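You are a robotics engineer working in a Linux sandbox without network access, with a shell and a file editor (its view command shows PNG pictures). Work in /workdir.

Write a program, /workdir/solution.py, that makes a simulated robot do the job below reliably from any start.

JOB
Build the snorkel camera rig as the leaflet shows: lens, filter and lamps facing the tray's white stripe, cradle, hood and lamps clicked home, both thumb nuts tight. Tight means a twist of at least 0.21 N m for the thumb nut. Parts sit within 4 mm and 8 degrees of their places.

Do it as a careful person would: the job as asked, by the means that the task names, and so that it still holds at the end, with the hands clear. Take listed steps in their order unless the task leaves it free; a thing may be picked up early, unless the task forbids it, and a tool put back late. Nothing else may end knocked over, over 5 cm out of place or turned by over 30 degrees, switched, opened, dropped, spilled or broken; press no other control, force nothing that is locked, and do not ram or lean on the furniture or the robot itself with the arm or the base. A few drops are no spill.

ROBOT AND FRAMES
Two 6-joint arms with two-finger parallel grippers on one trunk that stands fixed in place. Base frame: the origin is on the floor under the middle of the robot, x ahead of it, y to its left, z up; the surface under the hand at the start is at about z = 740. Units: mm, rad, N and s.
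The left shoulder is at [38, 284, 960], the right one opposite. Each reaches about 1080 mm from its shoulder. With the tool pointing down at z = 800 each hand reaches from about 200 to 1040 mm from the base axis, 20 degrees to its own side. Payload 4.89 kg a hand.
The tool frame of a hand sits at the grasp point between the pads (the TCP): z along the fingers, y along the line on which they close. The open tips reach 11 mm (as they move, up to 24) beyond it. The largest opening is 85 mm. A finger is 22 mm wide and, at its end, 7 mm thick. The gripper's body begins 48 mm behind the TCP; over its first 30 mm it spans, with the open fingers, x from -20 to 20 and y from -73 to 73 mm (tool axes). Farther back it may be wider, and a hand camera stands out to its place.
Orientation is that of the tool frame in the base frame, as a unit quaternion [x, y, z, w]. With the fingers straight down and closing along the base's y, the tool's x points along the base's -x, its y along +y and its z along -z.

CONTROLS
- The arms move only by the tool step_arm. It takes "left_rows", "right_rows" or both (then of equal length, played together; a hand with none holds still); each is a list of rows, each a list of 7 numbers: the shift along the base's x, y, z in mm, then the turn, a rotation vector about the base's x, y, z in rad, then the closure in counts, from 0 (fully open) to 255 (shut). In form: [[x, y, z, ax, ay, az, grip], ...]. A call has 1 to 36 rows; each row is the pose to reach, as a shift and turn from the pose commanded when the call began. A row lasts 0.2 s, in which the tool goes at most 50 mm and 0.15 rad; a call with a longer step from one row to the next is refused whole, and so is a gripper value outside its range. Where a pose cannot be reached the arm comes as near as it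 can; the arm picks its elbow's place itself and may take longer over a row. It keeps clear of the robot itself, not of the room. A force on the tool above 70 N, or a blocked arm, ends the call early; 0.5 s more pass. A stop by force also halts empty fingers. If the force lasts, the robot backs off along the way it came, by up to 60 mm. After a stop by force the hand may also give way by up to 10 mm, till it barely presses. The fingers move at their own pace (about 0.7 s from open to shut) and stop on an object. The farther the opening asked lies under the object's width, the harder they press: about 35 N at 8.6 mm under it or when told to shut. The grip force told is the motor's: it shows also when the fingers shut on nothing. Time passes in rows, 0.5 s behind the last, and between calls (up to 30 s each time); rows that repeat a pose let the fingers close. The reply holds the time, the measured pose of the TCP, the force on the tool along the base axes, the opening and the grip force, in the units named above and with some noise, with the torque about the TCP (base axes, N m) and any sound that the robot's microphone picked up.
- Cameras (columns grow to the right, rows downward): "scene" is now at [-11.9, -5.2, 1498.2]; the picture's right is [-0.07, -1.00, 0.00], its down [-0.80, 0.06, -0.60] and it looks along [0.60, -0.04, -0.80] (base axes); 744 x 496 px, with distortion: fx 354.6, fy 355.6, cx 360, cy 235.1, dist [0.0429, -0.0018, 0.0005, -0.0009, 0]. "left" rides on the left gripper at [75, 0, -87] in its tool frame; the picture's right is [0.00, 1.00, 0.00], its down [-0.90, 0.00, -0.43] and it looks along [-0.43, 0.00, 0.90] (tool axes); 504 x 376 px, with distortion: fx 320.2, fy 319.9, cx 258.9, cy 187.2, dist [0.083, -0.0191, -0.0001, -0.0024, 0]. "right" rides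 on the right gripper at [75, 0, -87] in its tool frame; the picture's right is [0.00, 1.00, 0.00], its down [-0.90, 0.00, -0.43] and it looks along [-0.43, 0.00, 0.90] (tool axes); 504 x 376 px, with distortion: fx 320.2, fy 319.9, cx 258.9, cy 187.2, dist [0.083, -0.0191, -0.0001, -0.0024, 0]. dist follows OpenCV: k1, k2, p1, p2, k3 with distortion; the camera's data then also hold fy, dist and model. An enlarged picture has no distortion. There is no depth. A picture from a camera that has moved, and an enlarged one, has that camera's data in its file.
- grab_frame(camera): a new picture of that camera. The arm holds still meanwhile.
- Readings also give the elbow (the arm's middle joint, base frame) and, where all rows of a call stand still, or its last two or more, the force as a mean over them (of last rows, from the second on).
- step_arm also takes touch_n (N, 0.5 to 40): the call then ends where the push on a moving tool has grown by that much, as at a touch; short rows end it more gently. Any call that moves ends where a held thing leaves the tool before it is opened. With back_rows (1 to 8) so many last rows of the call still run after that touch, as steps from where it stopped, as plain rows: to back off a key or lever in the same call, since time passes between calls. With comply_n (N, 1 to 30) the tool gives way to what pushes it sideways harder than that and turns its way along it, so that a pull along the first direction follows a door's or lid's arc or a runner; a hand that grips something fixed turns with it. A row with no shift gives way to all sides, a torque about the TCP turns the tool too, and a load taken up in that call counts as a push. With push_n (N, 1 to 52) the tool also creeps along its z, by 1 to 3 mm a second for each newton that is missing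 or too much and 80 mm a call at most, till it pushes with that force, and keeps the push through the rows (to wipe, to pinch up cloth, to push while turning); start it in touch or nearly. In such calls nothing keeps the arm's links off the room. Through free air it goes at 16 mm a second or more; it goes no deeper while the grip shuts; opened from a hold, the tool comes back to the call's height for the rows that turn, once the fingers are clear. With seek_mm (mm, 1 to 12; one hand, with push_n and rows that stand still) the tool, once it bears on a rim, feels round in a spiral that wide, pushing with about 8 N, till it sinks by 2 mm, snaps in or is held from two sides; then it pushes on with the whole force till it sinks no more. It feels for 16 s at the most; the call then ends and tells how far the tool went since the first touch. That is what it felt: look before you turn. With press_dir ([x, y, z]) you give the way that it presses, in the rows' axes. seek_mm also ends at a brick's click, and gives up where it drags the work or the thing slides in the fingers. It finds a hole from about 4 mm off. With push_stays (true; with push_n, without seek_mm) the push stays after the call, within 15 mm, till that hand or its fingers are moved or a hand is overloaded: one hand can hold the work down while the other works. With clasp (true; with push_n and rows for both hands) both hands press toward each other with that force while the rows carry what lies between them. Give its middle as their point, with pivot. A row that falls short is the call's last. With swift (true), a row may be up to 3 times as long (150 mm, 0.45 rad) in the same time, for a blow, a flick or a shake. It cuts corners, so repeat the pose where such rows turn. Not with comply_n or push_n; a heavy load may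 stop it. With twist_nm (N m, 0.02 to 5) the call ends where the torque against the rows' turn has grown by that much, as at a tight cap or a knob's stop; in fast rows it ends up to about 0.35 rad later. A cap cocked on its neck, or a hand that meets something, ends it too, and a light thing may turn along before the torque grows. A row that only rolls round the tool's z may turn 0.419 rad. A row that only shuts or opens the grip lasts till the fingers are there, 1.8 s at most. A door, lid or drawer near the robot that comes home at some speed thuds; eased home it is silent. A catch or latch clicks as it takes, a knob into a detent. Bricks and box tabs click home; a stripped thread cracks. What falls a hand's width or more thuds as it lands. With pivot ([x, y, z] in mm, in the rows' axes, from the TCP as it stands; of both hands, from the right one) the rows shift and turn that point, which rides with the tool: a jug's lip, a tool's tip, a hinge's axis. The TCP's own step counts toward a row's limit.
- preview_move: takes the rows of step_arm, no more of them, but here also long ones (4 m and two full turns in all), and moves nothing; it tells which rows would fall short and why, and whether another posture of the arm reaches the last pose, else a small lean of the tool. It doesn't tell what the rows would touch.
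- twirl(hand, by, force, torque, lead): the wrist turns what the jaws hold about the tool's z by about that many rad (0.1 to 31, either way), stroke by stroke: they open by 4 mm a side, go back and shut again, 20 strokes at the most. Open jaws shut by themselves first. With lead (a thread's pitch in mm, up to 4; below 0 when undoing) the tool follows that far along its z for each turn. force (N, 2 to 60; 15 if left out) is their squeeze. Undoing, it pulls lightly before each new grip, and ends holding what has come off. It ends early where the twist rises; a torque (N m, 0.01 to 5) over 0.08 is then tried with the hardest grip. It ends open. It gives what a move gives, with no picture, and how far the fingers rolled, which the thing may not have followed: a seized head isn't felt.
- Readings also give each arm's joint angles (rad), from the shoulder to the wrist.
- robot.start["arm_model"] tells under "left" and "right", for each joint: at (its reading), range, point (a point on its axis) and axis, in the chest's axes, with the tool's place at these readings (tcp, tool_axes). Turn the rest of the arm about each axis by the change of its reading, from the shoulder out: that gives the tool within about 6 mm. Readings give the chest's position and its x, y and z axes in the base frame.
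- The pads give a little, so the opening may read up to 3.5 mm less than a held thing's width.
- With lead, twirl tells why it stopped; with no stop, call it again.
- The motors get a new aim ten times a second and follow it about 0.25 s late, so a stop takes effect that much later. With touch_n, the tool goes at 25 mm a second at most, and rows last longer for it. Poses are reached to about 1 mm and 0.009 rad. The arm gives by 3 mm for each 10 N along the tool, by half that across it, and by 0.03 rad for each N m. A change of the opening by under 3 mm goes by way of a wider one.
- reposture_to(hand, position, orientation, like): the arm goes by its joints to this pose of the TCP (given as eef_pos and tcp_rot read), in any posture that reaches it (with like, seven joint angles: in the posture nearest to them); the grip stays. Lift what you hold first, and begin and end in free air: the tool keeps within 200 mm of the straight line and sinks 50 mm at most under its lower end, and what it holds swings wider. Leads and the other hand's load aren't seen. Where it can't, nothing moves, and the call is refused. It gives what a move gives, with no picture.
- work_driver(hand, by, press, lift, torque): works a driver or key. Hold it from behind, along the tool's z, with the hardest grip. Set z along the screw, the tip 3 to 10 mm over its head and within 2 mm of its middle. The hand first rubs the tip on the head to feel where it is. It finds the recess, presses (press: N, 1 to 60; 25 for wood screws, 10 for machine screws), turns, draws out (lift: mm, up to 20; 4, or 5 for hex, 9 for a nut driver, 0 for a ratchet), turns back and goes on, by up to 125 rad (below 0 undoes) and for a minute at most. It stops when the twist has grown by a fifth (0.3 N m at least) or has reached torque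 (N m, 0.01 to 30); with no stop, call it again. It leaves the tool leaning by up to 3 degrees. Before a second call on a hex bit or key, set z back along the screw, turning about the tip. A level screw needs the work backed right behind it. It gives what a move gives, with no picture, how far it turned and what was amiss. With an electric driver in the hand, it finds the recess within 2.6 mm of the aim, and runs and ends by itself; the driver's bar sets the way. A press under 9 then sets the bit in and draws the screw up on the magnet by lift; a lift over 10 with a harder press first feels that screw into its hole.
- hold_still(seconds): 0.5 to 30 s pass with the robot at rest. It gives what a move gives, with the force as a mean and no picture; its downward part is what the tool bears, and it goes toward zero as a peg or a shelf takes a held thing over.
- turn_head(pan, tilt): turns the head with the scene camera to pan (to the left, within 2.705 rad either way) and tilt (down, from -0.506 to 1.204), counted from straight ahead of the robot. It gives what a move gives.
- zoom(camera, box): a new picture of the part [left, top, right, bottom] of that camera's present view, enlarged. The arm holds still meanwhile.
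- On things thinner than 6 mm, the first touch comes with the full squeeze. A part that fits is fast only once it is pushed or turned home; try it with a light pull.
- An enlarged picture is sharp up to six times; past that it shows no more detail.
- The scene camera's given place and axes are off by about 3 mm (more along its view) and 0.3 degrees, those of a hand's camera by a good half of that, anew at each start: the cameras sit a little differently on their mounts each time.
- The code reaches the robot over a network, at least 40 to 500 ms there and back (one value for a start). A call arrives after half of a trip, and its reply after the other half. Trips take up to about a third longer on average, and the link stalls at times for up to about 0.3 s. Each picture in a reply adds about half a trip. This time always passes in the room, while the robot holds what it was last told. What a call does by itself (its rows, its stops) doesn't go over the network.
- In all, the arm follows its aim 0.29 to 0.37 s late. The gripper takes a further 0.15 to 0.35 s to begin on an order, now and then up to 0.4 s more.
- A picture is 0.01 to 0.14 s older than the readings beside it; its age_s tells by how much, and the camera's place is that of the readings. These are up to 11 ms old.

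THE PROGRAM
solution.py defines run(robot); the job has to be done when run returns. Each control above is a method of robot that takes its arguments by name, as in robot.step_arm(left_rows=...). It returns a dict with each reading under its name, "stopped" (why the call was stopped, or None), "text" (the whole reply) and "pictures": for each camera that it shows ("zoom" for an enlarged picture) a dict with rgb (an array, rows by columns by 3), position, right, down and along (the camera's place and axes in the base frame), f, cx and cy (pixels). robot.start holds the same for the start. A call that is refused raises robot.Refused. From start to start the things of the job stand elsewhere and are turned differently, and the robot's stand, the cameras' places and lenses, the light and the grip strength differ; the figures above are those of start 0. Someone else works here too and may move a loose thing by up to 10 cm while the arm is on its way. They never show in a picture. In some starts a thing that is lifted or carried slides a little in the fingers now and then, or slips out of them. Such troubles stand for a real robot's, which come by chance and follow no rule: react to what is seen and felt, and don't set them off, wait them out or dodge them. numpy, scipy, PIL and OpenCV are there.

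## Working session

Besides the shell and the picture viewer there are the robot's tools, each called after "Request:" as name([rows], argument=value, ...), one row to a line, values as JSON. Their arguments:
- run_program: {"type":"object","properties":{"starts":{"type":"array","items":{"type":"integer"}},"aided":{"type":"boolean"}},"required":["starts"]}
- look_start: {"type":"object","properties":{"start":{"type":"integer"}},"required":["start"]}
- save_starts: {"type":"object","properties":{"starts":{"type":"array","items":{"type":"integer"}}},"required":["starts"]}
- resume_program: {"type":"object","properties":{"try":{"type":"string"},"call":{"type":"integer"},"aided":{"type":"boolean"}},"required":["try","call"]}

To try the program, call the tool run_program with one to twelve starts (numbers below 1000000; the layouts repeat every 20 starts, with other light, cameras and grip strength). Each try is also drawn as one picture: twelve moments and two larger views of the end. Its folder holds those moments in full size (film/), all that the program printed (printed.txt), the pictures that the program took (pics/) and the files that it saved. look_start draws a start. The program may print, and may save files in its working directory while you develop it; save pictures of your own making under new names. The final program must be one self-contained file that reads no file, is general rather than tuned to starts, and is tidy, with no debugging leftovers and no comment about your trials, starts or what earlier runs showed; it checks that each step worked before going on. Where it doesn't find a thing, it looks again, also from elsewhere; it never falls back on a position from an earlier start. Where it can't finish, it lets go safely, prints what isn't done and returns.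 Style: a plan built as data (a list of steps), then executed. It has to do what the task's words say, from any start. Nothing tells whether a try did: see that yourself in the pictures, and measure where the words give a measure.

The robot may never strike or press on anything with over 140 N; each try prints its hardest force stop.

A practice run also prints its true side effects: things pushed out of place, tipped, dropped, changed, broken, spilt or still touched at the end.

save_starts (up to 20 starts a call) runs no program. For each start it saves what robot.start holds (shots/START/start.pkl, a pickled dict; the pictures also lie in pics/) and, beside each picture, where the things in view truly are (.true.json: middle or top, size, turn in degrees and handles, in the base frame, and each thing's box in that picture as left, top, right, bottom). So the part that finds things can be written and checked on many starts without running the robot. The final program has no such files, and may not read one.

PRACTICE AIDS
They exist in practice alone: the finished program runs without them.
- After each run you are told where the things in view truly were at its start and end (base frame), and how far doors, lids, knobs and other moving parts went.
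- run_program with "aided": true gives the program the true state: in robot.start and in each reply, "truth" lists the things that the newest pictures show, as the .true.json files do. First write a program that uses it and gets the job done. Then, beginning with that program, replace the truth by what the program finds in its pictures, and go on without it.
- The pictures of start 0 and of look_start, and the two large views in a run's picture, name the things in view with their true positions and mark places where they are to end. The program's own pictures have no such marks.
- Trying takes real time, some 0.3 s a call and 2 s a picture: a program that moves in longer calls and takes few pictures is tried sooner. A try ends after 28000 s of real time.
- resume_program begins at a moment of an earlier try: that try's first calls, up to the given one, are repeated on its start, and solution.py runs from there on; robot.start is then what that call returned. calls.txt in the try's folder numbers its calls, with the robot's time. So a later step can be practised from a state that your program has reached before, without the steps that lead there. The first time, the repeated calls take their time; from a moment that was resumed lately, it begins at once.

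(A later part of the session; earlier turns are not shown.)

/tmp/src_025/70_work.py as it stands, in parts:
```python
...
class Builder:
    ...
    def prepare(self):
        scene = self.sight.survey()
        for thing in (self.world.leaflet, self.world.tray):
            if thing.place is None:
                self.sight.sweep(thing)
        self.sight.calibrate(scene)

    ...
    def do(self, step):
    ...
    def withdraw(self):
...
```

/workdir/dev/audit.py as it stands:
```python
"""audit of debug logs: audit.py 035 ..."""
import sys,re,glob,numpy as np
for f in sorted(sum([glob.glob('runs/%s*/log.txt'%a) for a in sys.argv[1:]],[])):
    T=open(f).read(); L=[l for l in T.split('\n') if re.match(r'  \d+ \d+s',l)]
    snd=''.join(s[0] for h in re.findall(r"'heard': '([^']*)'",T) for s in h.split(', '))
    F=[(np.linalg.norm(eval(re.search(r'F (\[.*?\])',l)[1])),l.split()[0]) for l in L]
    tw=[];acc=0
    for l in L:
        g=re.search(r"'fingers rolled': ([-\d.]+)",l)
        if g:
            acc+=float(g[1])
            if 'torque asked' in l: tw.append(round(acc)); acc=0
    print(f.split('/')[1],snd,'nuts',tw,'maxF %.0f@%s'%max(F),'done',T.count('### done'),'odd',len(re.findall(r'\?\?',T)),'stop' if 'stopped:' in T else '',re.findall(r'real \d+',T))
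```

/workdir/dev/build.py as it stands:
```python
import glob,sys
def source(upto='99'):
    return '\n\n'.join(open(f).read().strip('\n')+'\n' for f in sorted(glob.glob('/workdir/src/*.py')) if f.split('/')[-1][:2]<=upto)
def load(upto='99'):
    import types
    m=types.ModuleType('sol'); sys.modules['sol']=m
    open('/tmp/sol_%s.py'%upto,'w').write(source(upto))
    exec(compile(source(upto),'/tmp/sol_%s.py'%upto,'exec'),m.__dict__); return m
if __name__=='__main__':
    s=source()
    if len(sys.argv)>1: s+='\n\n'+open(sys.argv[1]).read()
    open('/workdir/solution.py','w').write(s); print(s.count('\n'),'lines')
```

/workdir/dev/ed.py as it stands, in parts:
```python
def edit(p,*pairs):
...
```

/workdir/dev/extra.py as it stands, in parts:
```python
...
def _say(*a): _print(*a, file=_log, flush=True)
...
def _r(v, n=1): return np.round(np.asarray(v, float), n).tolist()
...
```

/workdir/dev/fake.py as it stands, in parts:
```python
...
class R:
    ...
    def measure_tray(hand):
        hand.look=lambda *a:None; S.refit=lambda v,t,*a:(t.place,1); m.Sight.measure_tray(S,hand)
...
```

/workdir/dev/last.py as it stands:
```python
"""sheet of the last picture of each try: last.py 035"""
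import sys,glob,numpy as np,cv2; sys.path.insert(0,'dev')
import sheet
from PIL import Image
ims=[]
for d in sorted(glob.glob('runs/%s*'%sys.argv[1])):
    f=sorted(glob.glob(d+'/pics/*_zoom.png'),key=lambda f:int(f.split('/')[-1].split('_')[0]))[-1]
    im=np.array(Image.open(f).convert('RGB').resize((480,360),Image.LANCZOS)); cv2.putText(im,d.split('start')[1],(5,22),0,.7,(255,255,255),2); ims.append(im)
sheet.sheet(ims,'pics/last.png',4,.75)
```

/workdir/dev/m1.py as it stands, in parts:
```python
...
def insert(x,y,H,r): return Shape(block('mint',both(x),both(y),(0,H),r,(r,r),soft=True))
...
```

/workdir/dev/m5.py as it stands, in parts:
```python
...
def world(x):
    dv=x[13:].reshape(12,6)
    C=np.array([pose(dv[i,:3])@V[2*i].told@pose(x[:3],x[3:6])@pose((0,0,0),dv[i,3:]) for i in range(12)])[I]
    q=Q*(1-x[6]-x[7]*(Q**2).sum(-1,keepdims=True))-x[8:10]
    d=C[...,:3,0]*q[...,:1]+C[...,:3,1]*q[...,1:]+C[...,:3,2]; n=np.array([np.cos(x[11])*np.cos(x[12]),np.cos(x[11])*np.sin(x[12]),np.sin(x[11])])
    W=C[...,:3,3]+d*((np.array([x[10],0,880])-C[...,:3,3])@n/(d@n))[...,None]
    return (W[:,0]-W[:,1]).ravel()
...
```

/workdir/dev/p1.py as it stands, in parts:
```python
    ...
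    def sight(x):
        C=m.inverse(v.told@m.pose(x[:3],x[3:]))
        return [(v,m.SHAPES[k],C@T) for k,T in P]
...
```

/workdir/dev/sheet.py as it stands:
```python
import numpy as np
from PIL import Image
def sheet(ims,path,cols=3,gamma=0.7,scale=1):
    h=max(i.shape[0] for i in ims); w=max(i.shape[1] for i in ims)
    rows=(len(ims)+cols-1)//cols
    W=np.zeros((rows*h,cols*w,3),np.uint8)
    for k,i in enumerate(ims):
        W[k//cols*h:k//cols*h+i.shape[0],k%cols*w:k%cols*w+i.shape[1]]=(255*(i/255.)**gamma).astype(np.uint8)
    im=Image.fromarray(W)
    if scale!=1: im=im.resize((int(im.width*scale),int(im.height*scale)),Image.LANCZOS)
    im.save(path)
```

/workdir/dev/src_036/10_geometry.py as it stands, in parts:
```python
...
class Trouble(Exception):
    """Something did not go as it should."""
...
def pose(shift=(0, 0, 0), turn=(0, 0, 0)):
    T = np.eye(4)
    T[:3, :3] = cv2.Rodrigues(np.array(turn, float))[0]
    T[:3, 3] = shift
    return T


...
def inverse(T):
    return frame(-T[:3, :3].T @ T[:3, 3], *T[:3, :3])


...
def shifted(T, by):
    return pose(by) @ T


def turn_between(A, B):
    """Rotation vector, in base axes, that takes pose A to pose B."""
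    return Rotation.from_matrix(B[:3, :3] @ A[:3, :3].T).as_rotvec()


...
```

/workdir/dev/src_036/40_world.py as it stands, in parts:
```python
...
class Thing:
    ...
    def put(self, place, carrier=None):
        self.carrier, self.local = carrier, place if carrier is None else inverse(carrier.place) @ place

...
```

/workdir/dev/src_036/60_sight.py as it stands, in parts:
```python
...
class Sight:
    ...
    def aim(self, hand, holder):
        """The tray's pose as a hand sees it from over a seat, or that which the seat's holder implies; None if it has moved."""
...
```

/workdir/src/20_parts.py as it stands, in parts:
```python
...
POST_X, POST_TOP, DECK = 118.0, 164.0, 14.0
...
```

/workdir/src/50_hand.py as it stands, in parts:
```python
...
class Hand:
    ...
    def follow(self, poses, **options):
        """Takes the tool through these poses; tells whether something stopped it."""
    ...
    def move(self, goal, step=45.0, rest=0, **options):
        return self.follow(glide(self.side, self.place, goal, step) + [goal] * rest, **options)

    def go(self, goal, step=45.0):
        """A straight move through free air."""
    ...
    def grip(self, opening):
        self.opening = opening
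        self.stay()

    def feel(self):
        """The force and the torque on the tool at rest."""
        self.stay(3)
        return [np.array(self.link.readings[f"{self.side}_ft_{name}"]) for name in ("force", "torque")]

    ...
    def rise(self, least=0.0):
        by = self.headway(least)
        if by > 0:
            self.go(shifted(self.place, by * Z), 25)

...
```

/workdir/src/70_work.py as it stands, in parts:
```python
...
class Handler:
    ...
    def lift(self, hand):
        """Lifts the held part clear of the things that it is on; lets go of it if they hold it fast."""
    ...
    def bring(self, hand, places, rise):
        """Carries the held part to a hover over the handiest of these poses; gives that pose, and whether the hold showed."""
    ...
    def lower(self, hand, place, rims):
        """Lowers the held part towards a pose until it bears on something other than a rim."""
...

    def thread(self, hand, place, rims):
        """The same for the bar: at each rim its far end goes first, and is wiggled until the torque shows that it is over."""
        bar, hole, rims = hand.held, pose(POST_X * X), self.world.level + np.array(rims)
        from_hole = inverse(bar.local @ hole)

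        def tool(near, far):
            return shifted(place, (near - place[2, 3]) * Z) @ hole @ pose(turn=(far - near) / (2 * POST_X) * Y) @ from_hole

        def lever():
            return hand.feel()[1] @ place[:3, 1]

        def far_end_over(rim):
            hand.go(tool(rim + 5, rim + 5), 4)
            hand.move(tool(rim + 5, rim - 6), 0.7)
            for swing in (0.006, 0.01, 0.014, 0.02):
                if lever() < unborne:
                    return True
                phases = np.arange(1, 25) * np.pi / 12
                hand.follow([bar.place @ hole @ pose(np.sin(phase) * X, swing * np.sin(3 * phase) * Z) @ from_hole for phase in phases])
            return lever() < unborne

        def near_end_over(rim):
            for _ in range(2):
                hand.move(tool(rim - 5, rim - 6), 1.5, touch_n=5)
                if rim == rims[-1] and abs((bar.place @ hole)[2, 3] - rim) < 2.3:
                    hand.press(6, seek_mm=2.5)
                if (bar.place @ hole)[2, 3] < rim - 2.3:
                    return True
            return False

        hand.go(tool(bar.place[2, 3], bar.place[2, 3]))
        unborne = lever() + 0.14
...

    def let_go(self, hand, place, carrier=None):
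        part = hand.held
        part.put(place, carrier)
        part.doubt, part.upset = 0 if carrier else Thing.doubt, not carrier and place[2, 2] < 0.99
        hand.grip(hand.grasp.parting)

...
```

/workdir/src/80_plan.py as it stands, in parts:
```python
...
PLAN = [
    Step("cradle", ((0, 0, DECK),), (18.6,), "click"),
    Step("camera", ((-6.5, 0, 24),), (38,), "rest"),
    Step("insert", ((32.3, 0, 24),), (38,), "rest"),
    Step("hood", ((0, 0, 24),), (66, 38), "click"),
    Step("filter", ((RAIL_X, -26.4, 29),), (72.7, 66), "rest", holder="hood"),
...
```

```bash
cd /workdir && export OMP_NUM_THREADS=1 OPENBLAS_NUM_THREADS=1 && cp -r src dev/src_039 && python - <<'E'
import sys; sys.path.insert(0,'dev')
from ed import edit
edit('src/70_work.py',(('    def thread(self','    def let_go(self'),'''    def thread(self, hand, place, rims):
        """The same for the bar: it is stirred as it sinks past each rim, so that both holes find their posts."""
        bar, near_hole = hand.held, pose(POST_X * X)

        def tool(height, beat=0, radius=0.0):
            circle = radius * (np.cos(beat * np.pi / 7) * X + np.sin(beat * np.pi / 7) * Y)
            stir = pose(circle, 0.014 * np.sin(beat * np.pi / 3) * Z)
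            return shifted(place, (height - place[2, 3]) * Z) @ near_hole @ stir @ inverse(bar.local @ near_hole)

        def leverage():
            return hand.feel()[1] @ place[:3, 1]

        hand.go(tool(bar.place[2, 3]))
        unborne = leverage()
        for rim, beats in zip(self.world.level + np.array(rims), (36, 72)):
            hand.go(tool(rim + 4), 4)
            heights = enumerate(np.linspace(rim + 2, rim - 4.5, beats), 1)
            hand.follow([tool(height, beat, 1.7 * min((beats - beat) / 4, 1)) for beat, height in heights])
            hand.move(tool(rim - 9), 1.5, touch_n=5)
            if bar.place[2, 3] > rim - 2.3 or abs(leverage() - unborne) > 0.25:
                raise Trouble("an end of the bar bears on its post")
        self.lower(hand, shifted(place, (bar.place - place)[:3, 3] * (1, 1, 0)), [])

'''))
E
cat > dev/bar_t4.py <<'E'
# experiment: the real thread, over and over, with small errors; the bar is put away between two
def run(robot):
    B = Builder(robot); B.prepare(); rng = np.random.default_rng(int(robot.start['left_eef_pos'][0] * 10) + _SEED)
    seat = B.seat; count = [0]
    def seat2(hand, step, st):
        tray = B.world.tray
        while step.kind == 'bar' and count[0] < 6:
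            k = count[0]; count[0] += 1
            place, shown = B.bring(hand, [tray.place @ pose(st)], step.rise(st))
            local, seen = inverse(tray.place) @ place, B.sight.aim(hand, None)
            if seen is not None:
                err = rng.uniform(-1, 1, 3) * (0.7, 0.7, 1.5) * (0, 1, 2.5)[k % 3]
                _say('=== attempt', k, _r(err, 2)); bar = hand.held
                try: B.thread(hand, seen @ local @ pose((err[0], (err[1] + err[2]) / 2, 0), (err[1] - err[2]) / 236 * Z), step.rims)
                finally:
                    z = (inverse(tray.place) @ bar.place)[2, 3] if bar.place is not None else 0
                    _say('=== ended %.1f' % z)
                if z < 104:
                    B.let_go(hand, seen @ local); hand.grip(0); bar.put(shifted(hand.place @ inverse(hand.grasp.tool), 0 * Z), hand)
                    off = inverse(hand.place) @ seen @ local @ hand.grasp.tool
                    bar.put(hand.place @ pose(off[:3, 3] * (1, 0, 1), turn_between(np.eye(4), off) * Y) @ inverse(hand.grasp.tool), hand)
                B.lift(hand)
                if z >= 104: raise Trouble('again')
            B.sight.measure_tray(hand)
        seat(hand, step, st)
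    B.seat = seat2
    try:
        for step in PLAN: B.do(step); _say('=== done', step.kind)
    except Exception as e: _say(_tb.format_exc()); _print('FAILED', repr(e))
    B.withdraw()
E
python dev/build.py && timeout 500 python dev/fake.py "[0]" q | tail -5; python dev/build.py dev/extra.py
```

```text
2187 lines
0  | sim 969 s, 314 calls, cpu 18 s
2253 lines
```

Request:
run_program(starts=[203,204,202,113,141,142,145,147,152,154,157,158], aided=true)

```text
start 203: the program ran to its end; ended at 1239 s after 477 calls; force stops 0; side effects: none; picture: runs/040_start203/film.png
truly, at the start (base frame, mm): camera tray middle [651.0, -140.0, 822.0], turned 10.0 degrees; snorkel camera middle [705.0, 13.0, 761.0], turned -88.0 degrees; anti-fog insert middle [738.0, 220.0, 766.0], turned -67.0 degrees; dive filter middle [703.0, 205.0, 775.0], turned -67.0 degrees; bridge bar middle [430.0, 24.0, 745.0], turned -96.0 degrees; trim weight middle [653.0, -341.0, 746.0], turned -87.0 degrees; hand grip middle [587.0, -317.0, 776.0], turned -112.0 degrees; foam float middle [811.0, -364.0, 754.0], turned 137.0 degrees; trim weight middle [727.0, -410.0, 746.0], turned 172.0 degrees; hand grip middle [837.0, -439.0, 776.0], turned 103.0 degrees; foam float middle [777.0, 8.0, 754.0], turned 170.0 degrees; housing cradle middle [531.0, -10.0, 752.0], turned -154.0 degrees; housing hood middle [453.0, 347.0, 771.0], turned 169.0 degrees; thumb nut middle [686.0, -261.0, 747.0], turned 34.0 degrees; dive lamp middle [594.0, -414.0, 761.0], turned 97.0 degrees; thumb nut middle [417.0, -340.0, 747.0], turned 5.0 degrees
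truly, at the end (base frame, mm): camera tray middle [651.0, -140.0, 822.0], turned 10.0 degrees; snorkel camera middle [645.0, -140.0, 785.0], turned 10.0 degrees; anti-fog insert middle [682.0, -133.0, 784.0], turned 10.0 degrees; dive filter middle [649.0, -167.0, 799.0], turned 11.0 degrees; bridge bar middle [651.0, -139.0, 843.0], turned -170.0 degrees; trim weight middle [535.0, -161.0, 760.0], turned 59.0 degrees; hand grip middle [534.0, -160.0, 802.0], turned -117.0 degrees; foam float middle [767.0, -119.0, 862.0], turned -124.0 degrees; trim weight middle [767.0, -119.0, 760.0], turned -147.0 degrees; hand grip middle [767.0, -118.0, 802.0], turned 158.0 degrees; foam float middle [535.0, -161.0, 862.0], turned 168.0 degrees; housing cradle middle [651.0, -140.0, 766.0], turned 10.0 degrees; housing hood middle [652.0, -143.0, 795.0], turned 10.0 degrees; thumb nut middle [767.0, -118.0, 883.0], turned 15.0 degrees; dive lamp middle [767.0, -120.0, 917.0], turned 10.0 degrees; thumb nut middle [535.0, -161.0, 883.0], turned 0.0 degrees
float: the float has moved
nut: the nut is no longer in the right hand

start 204: the program ran to its end; ended at 1172 s after 436 calls; force stops 0; side effects: none; picture: runs/040_start204/film.png
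truly, at the start (base frame, mm): camera tray middle [719.0, 60.0, 822.0], turned -90.0 degrees; snorkel camera middle [977.0, 338.0, 761.0], turned -91.0 degrees; anti-fog insert middle [903.0, 365.0, 766.0], turned -84.0 degrees; dive filter middle [865.0, 362.0, 775.0], turned -84.0 degrees; bridge bar middle [828.0, -22.0, 745.0], turned -85.0 degrees; trim weight middle [703.0, -147.0, 746.0], turned 121.0 degrees; hand grip middle [894.0, 77.0, 776.0], turned 91.0 degrees; foam float middle [616.0, -24.0, 754.0], turned 74.0 degrees; trim weight middle [806.0, -327.0, 746.0], turned 72.0 degrees; hand grip middle [569.0, -129.0, 776.0], turned -64.0 degrees; foam float middle [676.0, -282.0, 754.0], turned 138.0 degrees; housing cradle middle [758.0, 316.0, 752.0], turned -103.0 degrees; housing hood middle [655.0, 460.0, 771.0], turned -156.0 degrees; thumb nut middle [878.0, -372.0, 747.0], turned 106.0 degrees; dive lamp middle [652.0, -365.0, 761.0], turned 175.0 degrees; thumb nut middle [596.0, -214.0, 747.0], turned -154.0 degrees
truly, at the end (base frame, mm): camera tray middle [719.0, 60.0, 822.0], turned -90.0 degrees; snorkel camera middle [720.0, 67.0, 785.0], turned -90.0 degrees; anti-fog insert middle [720.0, 28.0, 784.0], turned -91.0 degrees; dive filter middle [693.0, 66.0, 799.0], turned -89.0 degrees; bridge bar middle [720.0, 59.0, 843.0], turned -90.0 degrees; trim weight middle [720.0, 178.0, 760.0], turned 132.0 degrees; hand grip middle [719.0, -58.0, 802.0], turned 136.0 degrees; foam float middle [720.0, 178.0, 862.0], turned 14.0 degrees; trim weight middle [719.0, -58.0, 760.0], turned 27.0 degrees; hand grip middle [719.0, 178.0, 802.0], turned -31.0 degrees; foam float middle [720.0, -58.0, 862.0], turned -178.0 degrees; housing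 cradle middle [719.0, 60.0, 766.0], turned -90.0 degrees; housing hood middle [716.0, 60.0, 795.0], turned -90.0 degrees; thumb nut middle [719.0, -58.0, 883.0], turned 100.0 degrees; dive lamp middle [717.0, -58.0, 917.0], turned -90.0 degrees; thumb nut middle [719.0, 178.0, 883.0], turned -144.0 degrees

start 202: the program ran to its end; ended at 1281 s after 521 calls; force stops 0; side effects: none; picture: runs/040_start202/film.png
truly, at the start (base frame, mm): camera tray middle [590.0, 135.0, 822.0], turned -99.0 degrees; snorkel camera middle [824.0, 305.0, 761.0], turned -80.0 degrees; anti-fog insert middle [787.0, 421.0, 766.0], turned -70.0 degrees; dive filter middle [751.0, 408.0, 775.0], turned -70.0 degrees; bridge bar middle [709.0, 147.0, 745.0], turned 82.0 degrees; trim weight middle [568.0, -153.0, 746.0], turned -103.0 degrees; hand grip middle [476.0, 60.0, 776.0], turned 12.0 degrees; foam float middle [633.0, -297.0, 754.0], turned 142.0 degrees; trim weight middle [506.0, -76.0, 746.0], turned -75.0 degrees; hand grip middle [575.0, -59.0, 776.0], turned -76.0 degrees; foam float middle [734.0, -85.0, 754.0], turned 67.0 degrees; housing cradle middle [591.0, 415.0, 752.0], turned -130.0 degrees; housing hood middle [404.0, 363.0, 771.0], turned 32.0 degrees; thumb nut middle [528.0, -304.0, 747.0], turned 160.0 degrees; dive lamp middle [835.0, -261.0, 761.0], turned 74.0 degrees; thumb nut middle [391.0, -135.0, 747.0], turned 100.0 degrees
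truly, at the end (base frame, mm): camera tray middle [590.0, 135.0, 822.0], turned -99.0 degrees; snorkel camera middle [592.0, 141.0, 785.0], turned -99.0 degrees; anti-fog insert middle [585.0, 103.0, 784.0], turned -99.0 degrees; dive filter middle [565.0, 145.0, 799.0], turned -99.0 degrees; bridge bar middle [590.0, 135.0, 843.0], turned 81.0 degrees; trim weight middle [571.0, 19.0, 760.0], turned -127.0 degrees; hand grip middle [572.0, 19.0, 802.0], turned -36.0 degrees; foam float middle [571.0, 18.0, 862.0], turned -135.0 degrees; trim weight middle [610.0, 251.0, 760.0], turned -68.0 degrees; hand grip middle [609.0, 251.0, 802.0], turned -57.0 degrees; foam float middle [610.0, 252.0, 862.0], turned 161.0 degrees; housing cradle middle [590.0, 135.0, 766.0], turned -99.0 degrees; housing hood middle [586.0, 136.0, 795.0], turned -99.0 degrees; thumb nut middle [571.0, 19.0, 883.0], turned 170.0 degrees; dive lamp middle [569.0, 19.0, 917.0], turned -100.0 degrees; thumb nut middle [609.0, 251.0, 883.0], turned 106.0 degrees
weight: the weight is no longer in the left hand
grip: the grip is no longer in the right hand

start 113: the program ran to its end; ended at 1202 s after 448 calls; force stops 0; side effects: none; picture: runs/040_start113/film.png
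truly, at the start (base frame, mm): camera tray middle [669.0, 10.0, 822.0], turned -90.0 degrees; snorkel camera middle [449.0, 235.0, 761.0], turned 152.0 degrees; anti-fog insert middle [818.0, 282.0, 766.0], turned -101.0 degrees; dive filter middle [781.0, 289.0, 775.0], turned -101.0 degrees; bridge bar middle [819.0, 41.0, 745.0], turned 92.0 degrees; trim weight middle [440.0, -154.0, 746.0], turned 19.0 degrees; hand grip middle [649.0, -202.0, 776.0], turned 154.0 degrees; foam float middle [730.0, -204.0, 754.0], turned 142.0 degrees; trim weight middle [826.0, -238.0, 746.0], turned -35.0 degrees; hand grip middle [702.0, -393.0, 776.0], turned -141.0 degrees; foam float middle [529.0, -30.0, 754.0], turned -177.0 degrees; housing cradle middle [809.0, 407.0, 752.0], turned 170.0 degrees; housing hood middle [606.0, 242.0, 771.0], turned -151.0 degrees; thumb nut middle [816.0, -152.0, 747.0], turned 46.0 degrees; dive lamp middle [965.0, -327.0, 761.0], turned 68.0 degrees; thumb nut middle [529.0, -247.0, 747.0], turned 67.0 degrees
truly, at the end (base frame, mm): camera tray middle [669.0, 10.0, 822.0], turned -90.0 degrees; snorkel camera middle [670.0, 17.0, 785.0], turned -90.0 degrees; anti-fog insert middle [669.0, -21.0, 784.0], turned -90.0 degrees; dive filter middle [643.0, 16.0, 799.0], turned -89.0 degrees; bridge bar middle [669.0, 11.0, 843.0], turned 90.0 degrees; trim weight middle [669.0, 129.0, 760.0], turned 80.0 degrees; hand grip middle [669.0, -108.0, 802.0], turned 166.0 degrees; foam float middle [669.0, -108.0, 862.0], turned -127.0 degrees; trim weight middle [669.0, -108.0, 760.0], turned -34.0 degrees; hand grip middle [668.0, 128.0, 802.0], turned -97.0 degrees; foam float middle [669.0, 128.0, 862.0], turned 125.0 degrees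; housing cradle middle [669.0, 10.0, 766.0], turned -90.0 degrees; housing hood middle [665.0, 10.0, 795.0], turned -90.0 degrees; thumb nut middle [669.0, -108.0, 883.0], turned 26.0 degrees; dive lamp middle [667.0, -108.0, 917.0], turned -90.0 degrees; thumb nut middle [668.0, 128.0, 883.0], turned 67.0 degrees

start 141: the program ran to its end; ended at 1432 s after 489 calls; force stops 0; side effects: none; picture: runs/040_start141/film.png
truly, at the start (base frame, mm): camera tray middle [698.0, 128.0, 822.0], turned 80.0 degrees; snorkel camera middle [839.0, 426.0, 761.0], turned -147.0 degrees; anti-fog insert middle [739.0, 445.0, 766.0], turned -101.0 degrees; dive filter middle [701.0, 452.0, 775.0], turned -101.0 degrees; bridge bar middle [811.0, 53.0, 745.0], turned -94.0 degrees; trim weight middle [575.0, 120.0, 746.0], turned 105.0 degrees; hand grip middle [677.0, -182.0, 776.0], turned -162.0 degrees; foam float middle [478.0, 92.0, 754.0], turned -55.0 degrees; trim weight middle [739.0, -232.0, 746.0], turned -22.0 degrees; hand grip middle [877.0, -233.0, 776.0], turned -36.0 degrees; foam float middle [594.0, -407.0, 754.0], turned 49.0 degrees; housing cradle middle [462.0, 232.0, 752.0], turned -143.0 degrees; housing hood middle [599.0, 461.0, 771.0], turned 87.0 degrees; thumb nut middle [631.0, -237.0, 747.0], turned 177.0 degrees; dive lamp middle [794.0, -359.0, 761.0], turned 113.0 degrees; thumb nut middle [709.0, -99.0, 747.0], turned -121.0 degrees
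truly, at the end (base frame, mm): camera tray middle [698.0, 128.0, 822.0], turned 79.0 degrees; snorkel camera middle [696.0, 121.0, 785.0], turned 79.0 degrees; anti-fog insert middle [705.0, 160.0, 784.0], turned 79.0 degrees; dive filter middle [723.0, 116.0, 799.0], turned 80.0 degrees; bridge bar middle [698.0, 128.0, 843.0], turned 79.0 degrees; trim weight middle [720.0, 244.0, 760.0], turned 170.0 degrees; hand grip middle [721.0, 244.0, 802.0], turned -145.0 degrees; foam float middle [720.0, 243.0, 862.0], turned 53.0 degrees; trim weight middle [676.0, 12.0, 760.0], turned -68.0 degrees; hand grip middle [677.0, 11.0, 802.0], turned -2.0 degrees; foam float middle [676.0, 12.0, 862.0], turned 143.0 degrees; housing cradle middle [698.0, 128.0, 766.0], turned 79.0 degrees; housing hood middle [702.0, 127.0, 795.0], turned 79.0 degrees; thumb nut middle [677.0, 12.0, 883.0], turned 161.0 degrees; dive lamp middle [679.0, 11.0, 917.0], turned 80.0 degrees; thumb nut middle [720.0, 244.0, 883.0], turned -124.0 degrees
a click has popped open
nut: the nut has moved

start 142: the program ran to its end; ended at 1258 s after 464 calls; force stops 0; side effects: none; picture: runs/040_start142/film.png
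truly, at the start (base frame, mm): camera tray middle [590.0, 135.0, 822.0], turned -99.0 degrees; snorkel camera middle [824.0, 305.0, 761.0], turned -80.0 degrees; anti-fog insert middle [787.0, 421.0, 766.0], turned -70.0 degrees; dive filter middle [751.0, 408.0, 775.0], turned -70.0 degrees; bridge bar middle [709.0, 147.0, 745.0], turned 82.0 degrees; trim weight middle [568.0, -153.0, 746.0], turned -103.0 degrees; hand grip middle [476.0, 60.0, 776.0], turned 12.0 degrees; foam float middle [633.0, -297.0, 754.0], turned 142.0 degrees; trim weight middle [506.0, -76.0, 746.0], turned -75.0 degrees; hand grip middle [575.0, -59.0, 776.0], turned -76.0 degrees; foam float middle [734.0, -85.0, 754.0], turned 67.0 degrees; housing cradle middle [591.0, 415.0, 752.0], turned -130.0 degrees; housing hood middle [404.0, 363.0, 771.0], turned 32.0 degrees; thumb nut middle [528.0, -304.0, 747.0], turned 160.0 degrees; dive lamp middle [835.0, -261.0, 761.0], turned 74.0 degrees; thumb nut middle [391.0, -135.0, 747.0], turned 100.0 degrees
truly, at the end (base frame, mm): camera tray middle [590.0, 135.0, 822.0], turned -99.0 degrees; snorkel camera middle [591.0, 141.0, 785.0], turned -99.0 degrees; anti-fog insert middle [585.0, 103.0, 784.0], turned -99.0 degrees; dive filter middle [566.0, 145.0, 799.0], turned -99.0 degrees; bridge bar middle [590.0, 135.0, 843.0], turned 81.0 degrees; trim weight middle [571.0, 18.0, 760.0], turned -127.0 degrees; hand grip middle [571.0, 19.0, 802.0], turned -24.0 degrees; foam float middle [571.0, 19.0, 862.0], turned -133.0 degrees; trim weight middle [609.0, 251.0, 760.0], turned -55.0 degrees; hand grip middle [609.0, 251.0, 802.0], turned -54.0 degrees; foam float middle [609.0, 251.0, 862.0], turned 148.0 degrees; housing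 cradle middle [590.0, 135.0, 766.0], turned -99.0 degrees; housing hood middle [586.0, 135.0, 795.0], turned -99.0 degrees; thumb nut middle [571.0, 18.0, 883.0], turned 180.0 degrees; dive lamp middle [569.0, 19.0, 917.0], turned -99.0 degrees; thumb nut middle [609.0, 251.0, 883.0], turned 105.0 degrees
float: the float has moved

start 145: the program ran to its end; ended at 1175 s after 442 calls; force stops 0; side effects: none; picture: runs/040_start145/film.png
truly, at the start (base frame, mm): camera tray middle [589.0, -29.0, 822.0], turned 165.0 degrees; snorkel camera middle [836.0, 155.0, 761.0], turned 130.0 degrees; anti-fog insert middle [742.0, 268.0, 766.0], turned -120.0 degrees; dive filter middle [709.0, 287.0, 775.0], turned -120.0 degrees; bridge bar middle [800.0, -98.0, 745.0], turned 93.0 degrees; trim weight middle [705.0, -547.0, 746.0], turned 7.0 degrees; hand grip middle [772.0, -499.0, 776.0], turned -30.0 degrees; foam float middle [892.0, -270.0, 754.0], turned -169.0 degrees; trim weight middle [910.0, -402.0, 746.0], turned 129.0 degrees; hand grip middle [657.0, -158.0, 776.0], turned -7.0 degrees; foam float middle [790.0, -314.0, 754.0], turned 119.0 degrees; housing cradle middle [552.0, 142.0, 752.0], turned 134.0 degrees; housing hood middle [598.0, 389.0, 771.0], turned -42.0 degrees; thumb nut middle [727.0, -211.0, 747.0], turned 70.0 degrees; dive lamp middle [571.0, -236.0, 761.0], turned 120.0 degrees; thumb nut middle [660.0, -290.0, 747.0], turned 93.0 degrees
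truly, at the end (base frame, mm): camera tray middle [586.0, -32.0, 822.0], turned 163.0 degrees; snorkel camera middle [593.0, -35.0, 785.0], turned 163.0 degrees; anti-fog insert middle [555.0, -23.0, 784.0], turned 162.0 degrees; dive filter middle [600.0, -9.0, 799.0], turned 163.0 degrees; bridge bar middle [586.0, -32.0, 843.0], turned -18.0 degrees; trim weight middle [699.0, -68.0, 760.0], turned 95.0 degrees; hand grip middle [474.0, 2.0, 802.0], turned 57.0 degrees; foam float middle [474.0, 3.0, 862.0], turned 129.0 degrees; trim weight middle [473.0, 2.0, 760.0], turned -172.0 degrees; hand grip middle [698.0, -68.0, 802.0], turned -9.0 degrees; foam float middle [699.0, -67.0, 862.0], turned 99.0 degrees; housing cradle middle [586.0, -32.0, 766.0], turned 163.0 degrees; housing hood middle [587.0, -29.0, 795.0], turned 163.0 degrees; thumb nut middle [473.0, 3.0, 883.0], turned 61.0 degrees; dive lamp middle [699.0, -65.0, 917.0], turned 163.0 degrees; thumb nut middle [699.0, -67.0, 883.0], turned 82.0 degrees
hood: the hood has moved

start 147: the program ran to its end; ended at 1105 s after 437 calls; force stops 0; side effects: none; picture: runs/040_start147/film.png
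truly, at the start (base frame, mm): camera tray middle [548.0, -54.0, 822.0], turned 9.0 degrees; snorkel camera middle [407.0, 172.0, 761.0], turned -158.0 degrees; anti-fog insert middle [709.0, 316.0, 766.0], turned -83.0 degrees; dive filter middle [671.0, 311.0, 775.0], turned -83.0 degrees; bridge bar middle [806.0, 30.0, 745.0], turned -99.0 degrees; trim weight middle [436.0, -195.0, 746.0], turned -158.0 degrees; hand grip middle [513.0, -239.0, 776.0], turned -16.0 degrees; foam float middle [597.0, -200.0, 754.0], turned -169.0 degrees; trim weight middle [749.0, -256.0, 746.0], turned -62.0 degrees; hand grip middle [874.0, -306.0, 776.0], turned -61.0 degrees; foam float middle [697.0, -375.0, 754.0], turned -101.0 degrees; housing cradle middle [597.0, 82.0, 752.0], turned -62.0 degrees; housing hood middle [560.0, 298.0, 771.0], turned -15.0 degrees; thumb nut middle [660.0, -202.0, 747.0], turned 170.0 degrees; dive lamp middle [777.0, -457.0, 761.0], turned 80.0 degrees; thumb nut middle [685.0, -257.0, 747.0], turned 141.0 degrees
truly, at the end (base frame, mm): camera tray middle [548.0, -53.0, 822.0], turned 9.0 degrees; snorkel camera middle [541.0, -54.0, 785.0], turned 9.0 degrees; anti-fog insert middle [580.0, -48.0, 784.0], turned 9.0 degrees; dive filter middle [544.0, -80.0, 799.0], turned 9.0 degrees; bridge bar middle [547.0, -53.0, 843.0], turned -171.0 degrees; trim weight middle [431.0, -72.0, 760.0], turned 136.0 degrees; hand grip middle [431.0, -72.0, 802.0], turned -63.0 degrees; foam float middle [431.0, -71.0, 862.0], turned -174.0 degrees; trim weight middle [665.0, -35.0, 760.0], turned 11.0 degrees; hand grip middle [664.0, -35.0, 802.0], turned -21.0 degrees; foam float middle [664.0, -34.0, 862.0], turned -76.0 degrees; housing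 cradle middle [548.0, -53.0, 766.0], turned 9.0 degrees; housing hood middle [548.0, -57.0, 795.0], turned 9.0 degrees; thumb nut middle [664.0, -35.0, 883.0], turned -140.0 degrees; dive lamp middle [665.0, -37.0, 917.0], turned 9.0 degrees; thumb nut middle [431.0, -72.0, 883.0], turned 146.0 degrees

start 152: the program ran to its end; ended at 1328 s after 530 calls; force stops 0; side effects: none; picture: runs/040_start152/film.png
truly, at the start (base frame, mm): camera tray middle [505.0, -2.0, 822.0], turned 6.0 degrees; snorkel camera middle [695.0, -66.0, 761.0], turned 87.0 degrees; anti-fog insert middle [673.0, 132.0, 766.0], turned -90.0 degrees; dive filter middle [634.0, 132.0, 775.0], turned -90.0 degrees; bridge bar middle [753.0, 2.0, 745.0], turned 92.0 degrees; trim weight middle [464.0, -402.0, 746.0], turned -12.0 degrees; hand grip middle [476.0, -171.0, 776.0], turned 22.0 degrees; foam float middle [595.0, -185.0, 754.0], turned 4.0 degrees; trim weight middle [688.0, -148.0, 746.0], turned 23.0 degrees; hand grip middle [699.0, -567.0, 776.0], turned 122.0 degrees; foam float middle [730.0, -234.0, 754.0], turned 160.0 degrees; housing cradle middle [455.0, 141.0, 752.0], turned 67.0 degrees; housing hood middle [646.0, 325.0, 771.0], turned 118.0 degrees; thumb nut middle [387.0, -458.0, 747.0], turned 139.0 degrees; dive lamp middle [617.0, -400.0, 761.0], turned -174.0 degrees; thumb nut middle [696.0, -423.0, 747.0], turned 101.0 degrees
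truly, at the end (base frame, mm): camera tray middle [505.0, -2.0, 822.0], turned 6.0 degrees; snorkel camera middle [498.0, -2.0, 785.0], turned 5.0 degrees; anti-fog insert middle [536.0, 1.0, 784.0], turned 6.0 degrees; dive filter middle [501.0, -28.0, 799.0], turned 5.0 degrees; bridge bar middle [504.0, -2.0, 843.0], turned 5.0 degrees; trim weight middle [623.0, 9.0, 760.0], turned -34.0 degrees; hand grip middle [387.0, -13.0, 802.0], turned 2.0 degrees; foam float middle [387.0, -13.0, 862.0], turned -3.0 degrees; trim weight middle [388.0, -14.0, 760.0], turned 133.0 degrees; hand grip middle [622.0, 9.0, 802.0], turned 166.0 degrees; foam float middle [622.0, 10.0, 862.0], turned 165.0 degrees; housing cradle middle [505.0, -2.0, 766.0], turned 5.0 degrees; housing hood middle [505.0, -6.0, 795.0], turned 5.0 degrees; thumb nut middle [387.0, -13.0, 883.0], turned 177.0 degrees; dive lamp middle [387.0, -15.0, 917.0], turned 6.0 degrees; thumb nut middle [622.0, 9.0, 883.0], turned 109.0 degrees
cradle: the cradle is no longer in the right hand
grip: the grip is no longer in the left hand

start 154: the program ran to its end; ended at 1166 s after 446 calls; force stops 0; side effects: none; picture: runs/040_start154/film.png
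truly, at the start (base frame, mm): camera tray middle [619.0, 60.0, 822.0], turned -90.0 degrees; snorkel camera middle [671.0, 280.0, 761.0], turned -86.0 degrees; anti-fog insert middle [698.0, 406.0, 766.0], turned -114.0 degrees; dive filter middle [663.0, 421.0, 775.0], turned -114.0 degrees; bridge bar middle [718.0, 69.0, 745.0], turned -98.0 degrees; trim weight middle [826.0, -197.0, 746.0], turned -48.0 degrees; hand grip middle [642.0, -435.0, 776.0], turned 151.0 degrees; foam float middle [457.0, -107.0, 754.0], turned 78.0 degrees; trim weight middle [357.0, -130.0, 746.0], turned 179.0 degrees; hand grip middle [711.0, -126.0, 776.0], turned -1.0 degrees; foam float middle [697.0, -283.0, 754.0], turned 91.0 degrees; housing cradle middle [497.0, 263.0, 752.0], turned 3.0 degrees; housing hood middle [358.0, 298.0, 771.0], turned 115.0 degrees; thumb nut middle [702.0, -199.0, 747.0], turned -52.0 degrees; dive lamp middle [777.0, -330.0, 761.0], turned -87.0 degrees; thumb nut middle [834.0, -293.0, 747.0], turned -100.0 degrees
truly, at the end (base frame, mm): camera tray middle [618.0, 61.0, 822.0], turned -90.0 degrees; snorkel camera middle [618.0, 67.0, 785.0], turned -90.0 degrees; anti-fog insert middle [619.0, 28.0, 784.0], turned -90.0 degrees; dive filter middle [592.0, 67.0, 799.0], turned -89.0 degrees; bridge bar middle [619.0, 61.0, 843.0], turned -90.0 degrees; trim weight middle [618.0, -58.0, 760.0], turned -137.0 degrees; hand grip middle [618.0, 179.0, 802.0], turned -149.0 degrees; foam float middle [619.0, 179.0, 862.0], turned 33.0 degrees; trim weight middle [619.0, 178.0, 760.0], turned -107.0 degrees; hand grip middle [618.0, -58.0, 802.0], turned -17.0 degrees; foam float middle [619.0, -57.0, 862.0], turned -179.0 degrees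; housing cradle middle [618.0, 61.0, 766.0], turned -90.0 degrees; housing hood middle [615.0, 60.0, 795.0], turned -90.0 degrees; thumb nut middle [618.0, -57.0, 883.0], turned -81.0 degrees; dive lamp middle [616.0, -58.0, 917.0], turned -90.0 degrees; thumb nut middle [618.0, 179.0, 883.0], turned -108.0 degrees

start 157: the program ran to its end; ended at 1144 s after 440 calls; force stops 0; side effects: none; picture: runs/040_start157/film.png
truly, at the start (base frame, mm): camera tray middle [625.0, 79.0, 822.0], turned 82.0 degrees; snorkel camera middle [758.0, 139.0, 761.0], turned -98.0 degrees; dive filter middle [795.0, 408.0, 775.0], turned -61.0 degrees; bridge bar middle [877.0, 96.0, 745.0], turned -78.0 degrees; trim weight middle [602.0, -387.0, 746.0], turned 144.0 degrees; hand grip middle [773.0, -18.0, 776.0], turned -45.0 degrees; foam float middle [783.0, -317.0, 754.0], turned 89.0 degrees; trim weight middle [608.0, -267.0, 746.0], turned 100.0 degrees; hand grip middle [909.0, -219.0, 776.0], turned -14.0 degrees; foam float middle [834.0, -126.0, 754.0], turned 120.0 degrees; housing cradle middle [506.0, 324.0, 752.0], turned -98.0 degrees; housing hood middle [686.0, 296.0, 771.0], turned 106.0 degrees; thumb nut middle [757.0, -182.0, 747.0], turned -25.0 degrees; dive lamp middle [703.0, -331.0, 761.0], turned -132.0 degrees; thumb nut middle [771.0, -469.0, 747.0], turned 92.0 degrees; dive lamp middle [783.0, 254.0, 761.0], turned 158.0 degrees
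truly, at the end (base frame, mm): camera tray middle [625.0, 79.0, 822.0], turned 81.0 degrees; snorkel camera middle [624.0, 73.0, 785.0], turned 81.0 degrees; anti-fog insert middle [630.0, 111.0, 784.0], turned 81.0 degrees; dive filter middle [650.0, 69.0, 799.0], turned 82.0 degrees; bridge bar middle [625.0, 79.0, 843.0], turned -99.0 degrees; trim weight middle [606.0, -37.0, 760.0], turned -150.0 degrees; hand grip middle [607.0, -37.0, 802.0], turned -55.0 degrees; foam float middle [607.0, -37.0, 862.0], turned 170.0 degrees; trim weight middle [643.0, 196.0, 760.0], turned 138.0 degrees; hand grip middle [644.0, 196.0, 802.0], turned 31.0 degrees; foam float middle [643.0, 196.0, 862.0], turned -172.0 degrees; housing cradle middle [625.0, 79.0, 766.0], turned 81.0 degrees; housing hood middle [629.0, 79.0, 795.0], turned 81.0 degrees; thumb nut middle [607.0, -37.0, 883.0], turned -44.0 degrees; dive lamp middle [609.0, -37.0, 917.0], turned 81.0 degrees; thumb nut middle [644.0, 196.0, 883.0], turned 115.0 degrees

start 158: the program ran to its end; ended at 1123 s after 437 calls; force stops 0; side effects: none; picture: runs/040_start158/film.png
truly, at the start (base frame, mm): camera tray middle [487.0, 15.0, 822.0], turned 145.0 degrees; snorkel camera middle [746.0, 249.0, 761.0], turned 97.0 degrees; anti-fog insert middle [608.0, 292.0, 766.0], turned -78.0 degrees; dive filter middle [571.0, 284.0, 775.0], turned -78.0 degrees; bridge bar middle [682.0, 69.0, 745.0], turned 94.0 degrees; trim weight middle [688.0, -387.0, 746.0], turned -122.0 degrees; hand grip middle [808.0, -335.0, 776.0], turned -137.0 degrees; foam float middle [634.0, -194.0, 754.0], turned 148.0 degrees; trim weight middle [463.0, -386.0, 746.0], turned -70.0 degrees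; hand grip middle [697.0, -309.0, 776.0], turned 113.0 degrees; foam float middle [472.0, -261.0, 754.0], turned -38.0 degrees; housing cradle middle [853.0, 266.0, 752.0], turned -76.0 degrees; housing hood middle [592.0, 422.0, 771.0], turned 88.0 degrees; thumb nut middle [628.0, -274.0, 747.0], turned 92.0 degrees; dive lamp middle [622.0, -511.0, 761.0], turned 108.0 degrees; thumb nut middle [530.0, -156.0, 747.0], turned 24.0 degrees
truly, at the end (base frame, mm): camera tray middle [487.0, 14.0, 822.0], turned 145.0 degrees; snorkel camera middle [492.0, 10.0, 785.0], turned 145.0 degrees; anti-fog insert middle [460.0, 32.0, 784.0], turned 145.0 degrees; dive filter middle [508.0, 32.0, 799.0], turned 143.0 degrees; bridge bar middle [487.0, 14.0, 843.0], turned 145.0 degrees; trim weight middle [584.0, -54.0, 760.0], turned -111.0 degrees; hand grip middle [390.0, 82.0, 802.0], turned -28.0 degrees; foam float middle [583.0, -52.0, 862.0], turned 71.0 degrees; trim weight middle [390.0, 82.0, 760.0], turned -119.0 degrees; hand grip middle [584.0, -54.0, 802.0], turned 140.0 degrees; foam float middle [390.0, 82.0, 862.0], turned -26.0 degrees; housing cradle middle [487.0, 14.0, 766.0], turned 145.0 degrees; housing hood middle [489.0, 17.0, 795.0], turned 145.0 degrees; thumb nut middle [390.0, 82.0, 883.0], turned 105.0 degrees; dive lamp middle [391.0, 84.0, 917.0], turned 145.0 degrees; thumb nut middle [584.0, -53.0, 883.0], turned 11.0 degrees
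```

```bash
cd /workdir && export OMP_NUM_THREADS=1 OPENBLAS_NUM_THREADS=1; cp -r src dev/src_040; python dev/audit.py 040; python dev/last.py 040; cat dev/lg.sh; for s in 145; do grep -n "bar@" runs/040_start$s/log.txt | tail -22 | cut -c1-170; done
```

```text
040_start113 ssss nuts [38, 38] maxF 9@443 done 11 odd 6  ['real 718']
040_start141 sspsss nuts [62, 41] maxF 9@44 done 11 odd 8  ['real 874']
040_start142 ssss nuts [38, 38] maxF 10@459 done 11 odd 6  ['real 747']
040_start145 ssss nuts [38, 38] maxF 10@414 done 11 odd 6  ['real 708']
040_start147 ssss nuts [38, 38] maxF 12@42 done 11 odd 6  ['real 690']
040_start152 ssss nuts [38, 38] maxF 12@503 done 11 odd 6  ['real 780']
040_start154 ssss nuts [38, 38] maxF 9@441 done 11 odd 6  ['real 697']
040_start157 ssss nuts [38, 38] maxF 9@435 done 11 odd 6  ['real 686']
040_start158 ssss nuts [38, 38] maxF 11@410 done 11 odd 6  ['real 664']
040_start202 sstss nuts [38, 38] maxF 10@478 done 11 odd 6  ['real 778']
040_start203 ssss nuts [38, 39] maxF 10@115 done 11 odd 6  ['real 744']
040_start204 ssss nuts [38, 38] maxF 9@431 done 11 odd 6  ['real 716']
#!/bin/bash
# lg.sh RUN pattern before after
grep -B$3 -A$4 -- "$2" /workdir/runs/$1/log.txt | sed -E 's/ \[[0-9]+MB[^]]*\]//; s/ bias .*//; s/\.0([],])/\1/g; s/-0([],])/0\1/g; s/, /,/g; s/ +$//' | cut -c1-${5:-150}
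462:  251 500s r n5 [801.7, -148.9, 857.2] F [-0.0, 0.0, -2.0] Ty -0.06 w 28.2 bar@[-220.21, 11.58, 91.16]   
463:  252 502s r n4 [803.2, -148.2, 990.0] F [-0.0, -0.0, -2.0] Ty -0.13 w 28.2 bar@[-221.48, 10.51, 223.96]   
464:  253 505s r n15 [540.2, -17.2, 990.3] F [-0.0, -0.0, -2.0] Ty -0.10 w 28.2 bar@[0.46, 0.69, 224.14]   
465:  254 507s r n2 [540.0, -16.3, 958.3] F [-1.0, 1.0, -2.0] Ty -0.10 w 28.2 bar@[0.63, 0.35, 192.67]   
475:  257 509s r n2 [539.9, -16.2, 958.1] F [0.0, -0.0, -2.0] Ty -0.08 w 28.2 bar@[0.76, 0.41, 191.86]   
476:  258 510s r n3 [539.9, -16.2, 958.2] F [-0.0, -1.0, -2.0] Ty -0.09 w 28.2 bar@[0.76, 0.41, 191.96]   
477:  259 513s r n7 [541.0, -14.8, 935.0] F [-1.0, 0.0, -2.0] Ty -0.14 w 28.2 bar@[0.06, -1.23, 168.76]   
478:  260 521s r n36 [541.4, -15.7, 924.7] F [-0.0, 0.0, -1.0] Ty -0.10 w 28.2 bar@[-0.46, -0.67, 158.26]   
479:  261 522s r n3 [541.1, -15.6, 921.5] F [-1.0, 0.0, -2.0] Ty -0.06 w 28.2 bar@[-0.14, -0.79, 155.06] {'touch_n': 5}  
480:  262 524s r n3 [541.2, -15.6, 921.6] F [-0.0, -0.0, -3.0] Ty -0.11 w 28.2 bar@[-0.24, -0.81, 155.16]   
481:  263 526s r n5 [539.8, -15.8, 905.8] F [1.0, 1.0, -2.0] Ty -0.16 w 28.2 bar@[1.0, -0.37, 139.49]   
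482:  264 534s r n36 [541.1, -15.6, 901.7] F [-3.0, 1.0, -1.0] Ty -0.09 w 28.2 bar@[-0.12, -0.37, 135.22]   
483:  265 542s r n36 [541.1, -15.8, 898.3] F [-0.0, 2.0, -2.0] Ty 0.02 w 28.2 bar@[-0.27, -0.5, 132.01]   
484:  266 543s r n4 [540.0, -15.4, 893.0] F [0.0, 0.0, -2.0] Ty -0.09 w 28.2 bar@[0.97, -0.49, 126.56] {'touch_n': 5}  
485:  267 545s r n3 [540.0, -15.4, 893.0] F [-0.0, -0.0, -2.0] Ty -0.13 w 28.2 bar@[0.97, -0.49, 126.56]   
486:  268 546s r n2 [540.0, -15.4, 893.0] F [-0.0, 0.0, -2.0] Ty -0.11 w 28.2 bar@[0.97, -0.49, 126.56]   
487:  269 549s r n9 [540.2, -15.8, 864.2] F [-0.0, -0.0, -2.0] Ty -0.09 w 28.2 bar@[0.53, -0.23, 98.05] {'touch_n': 5} TOUCH 
```

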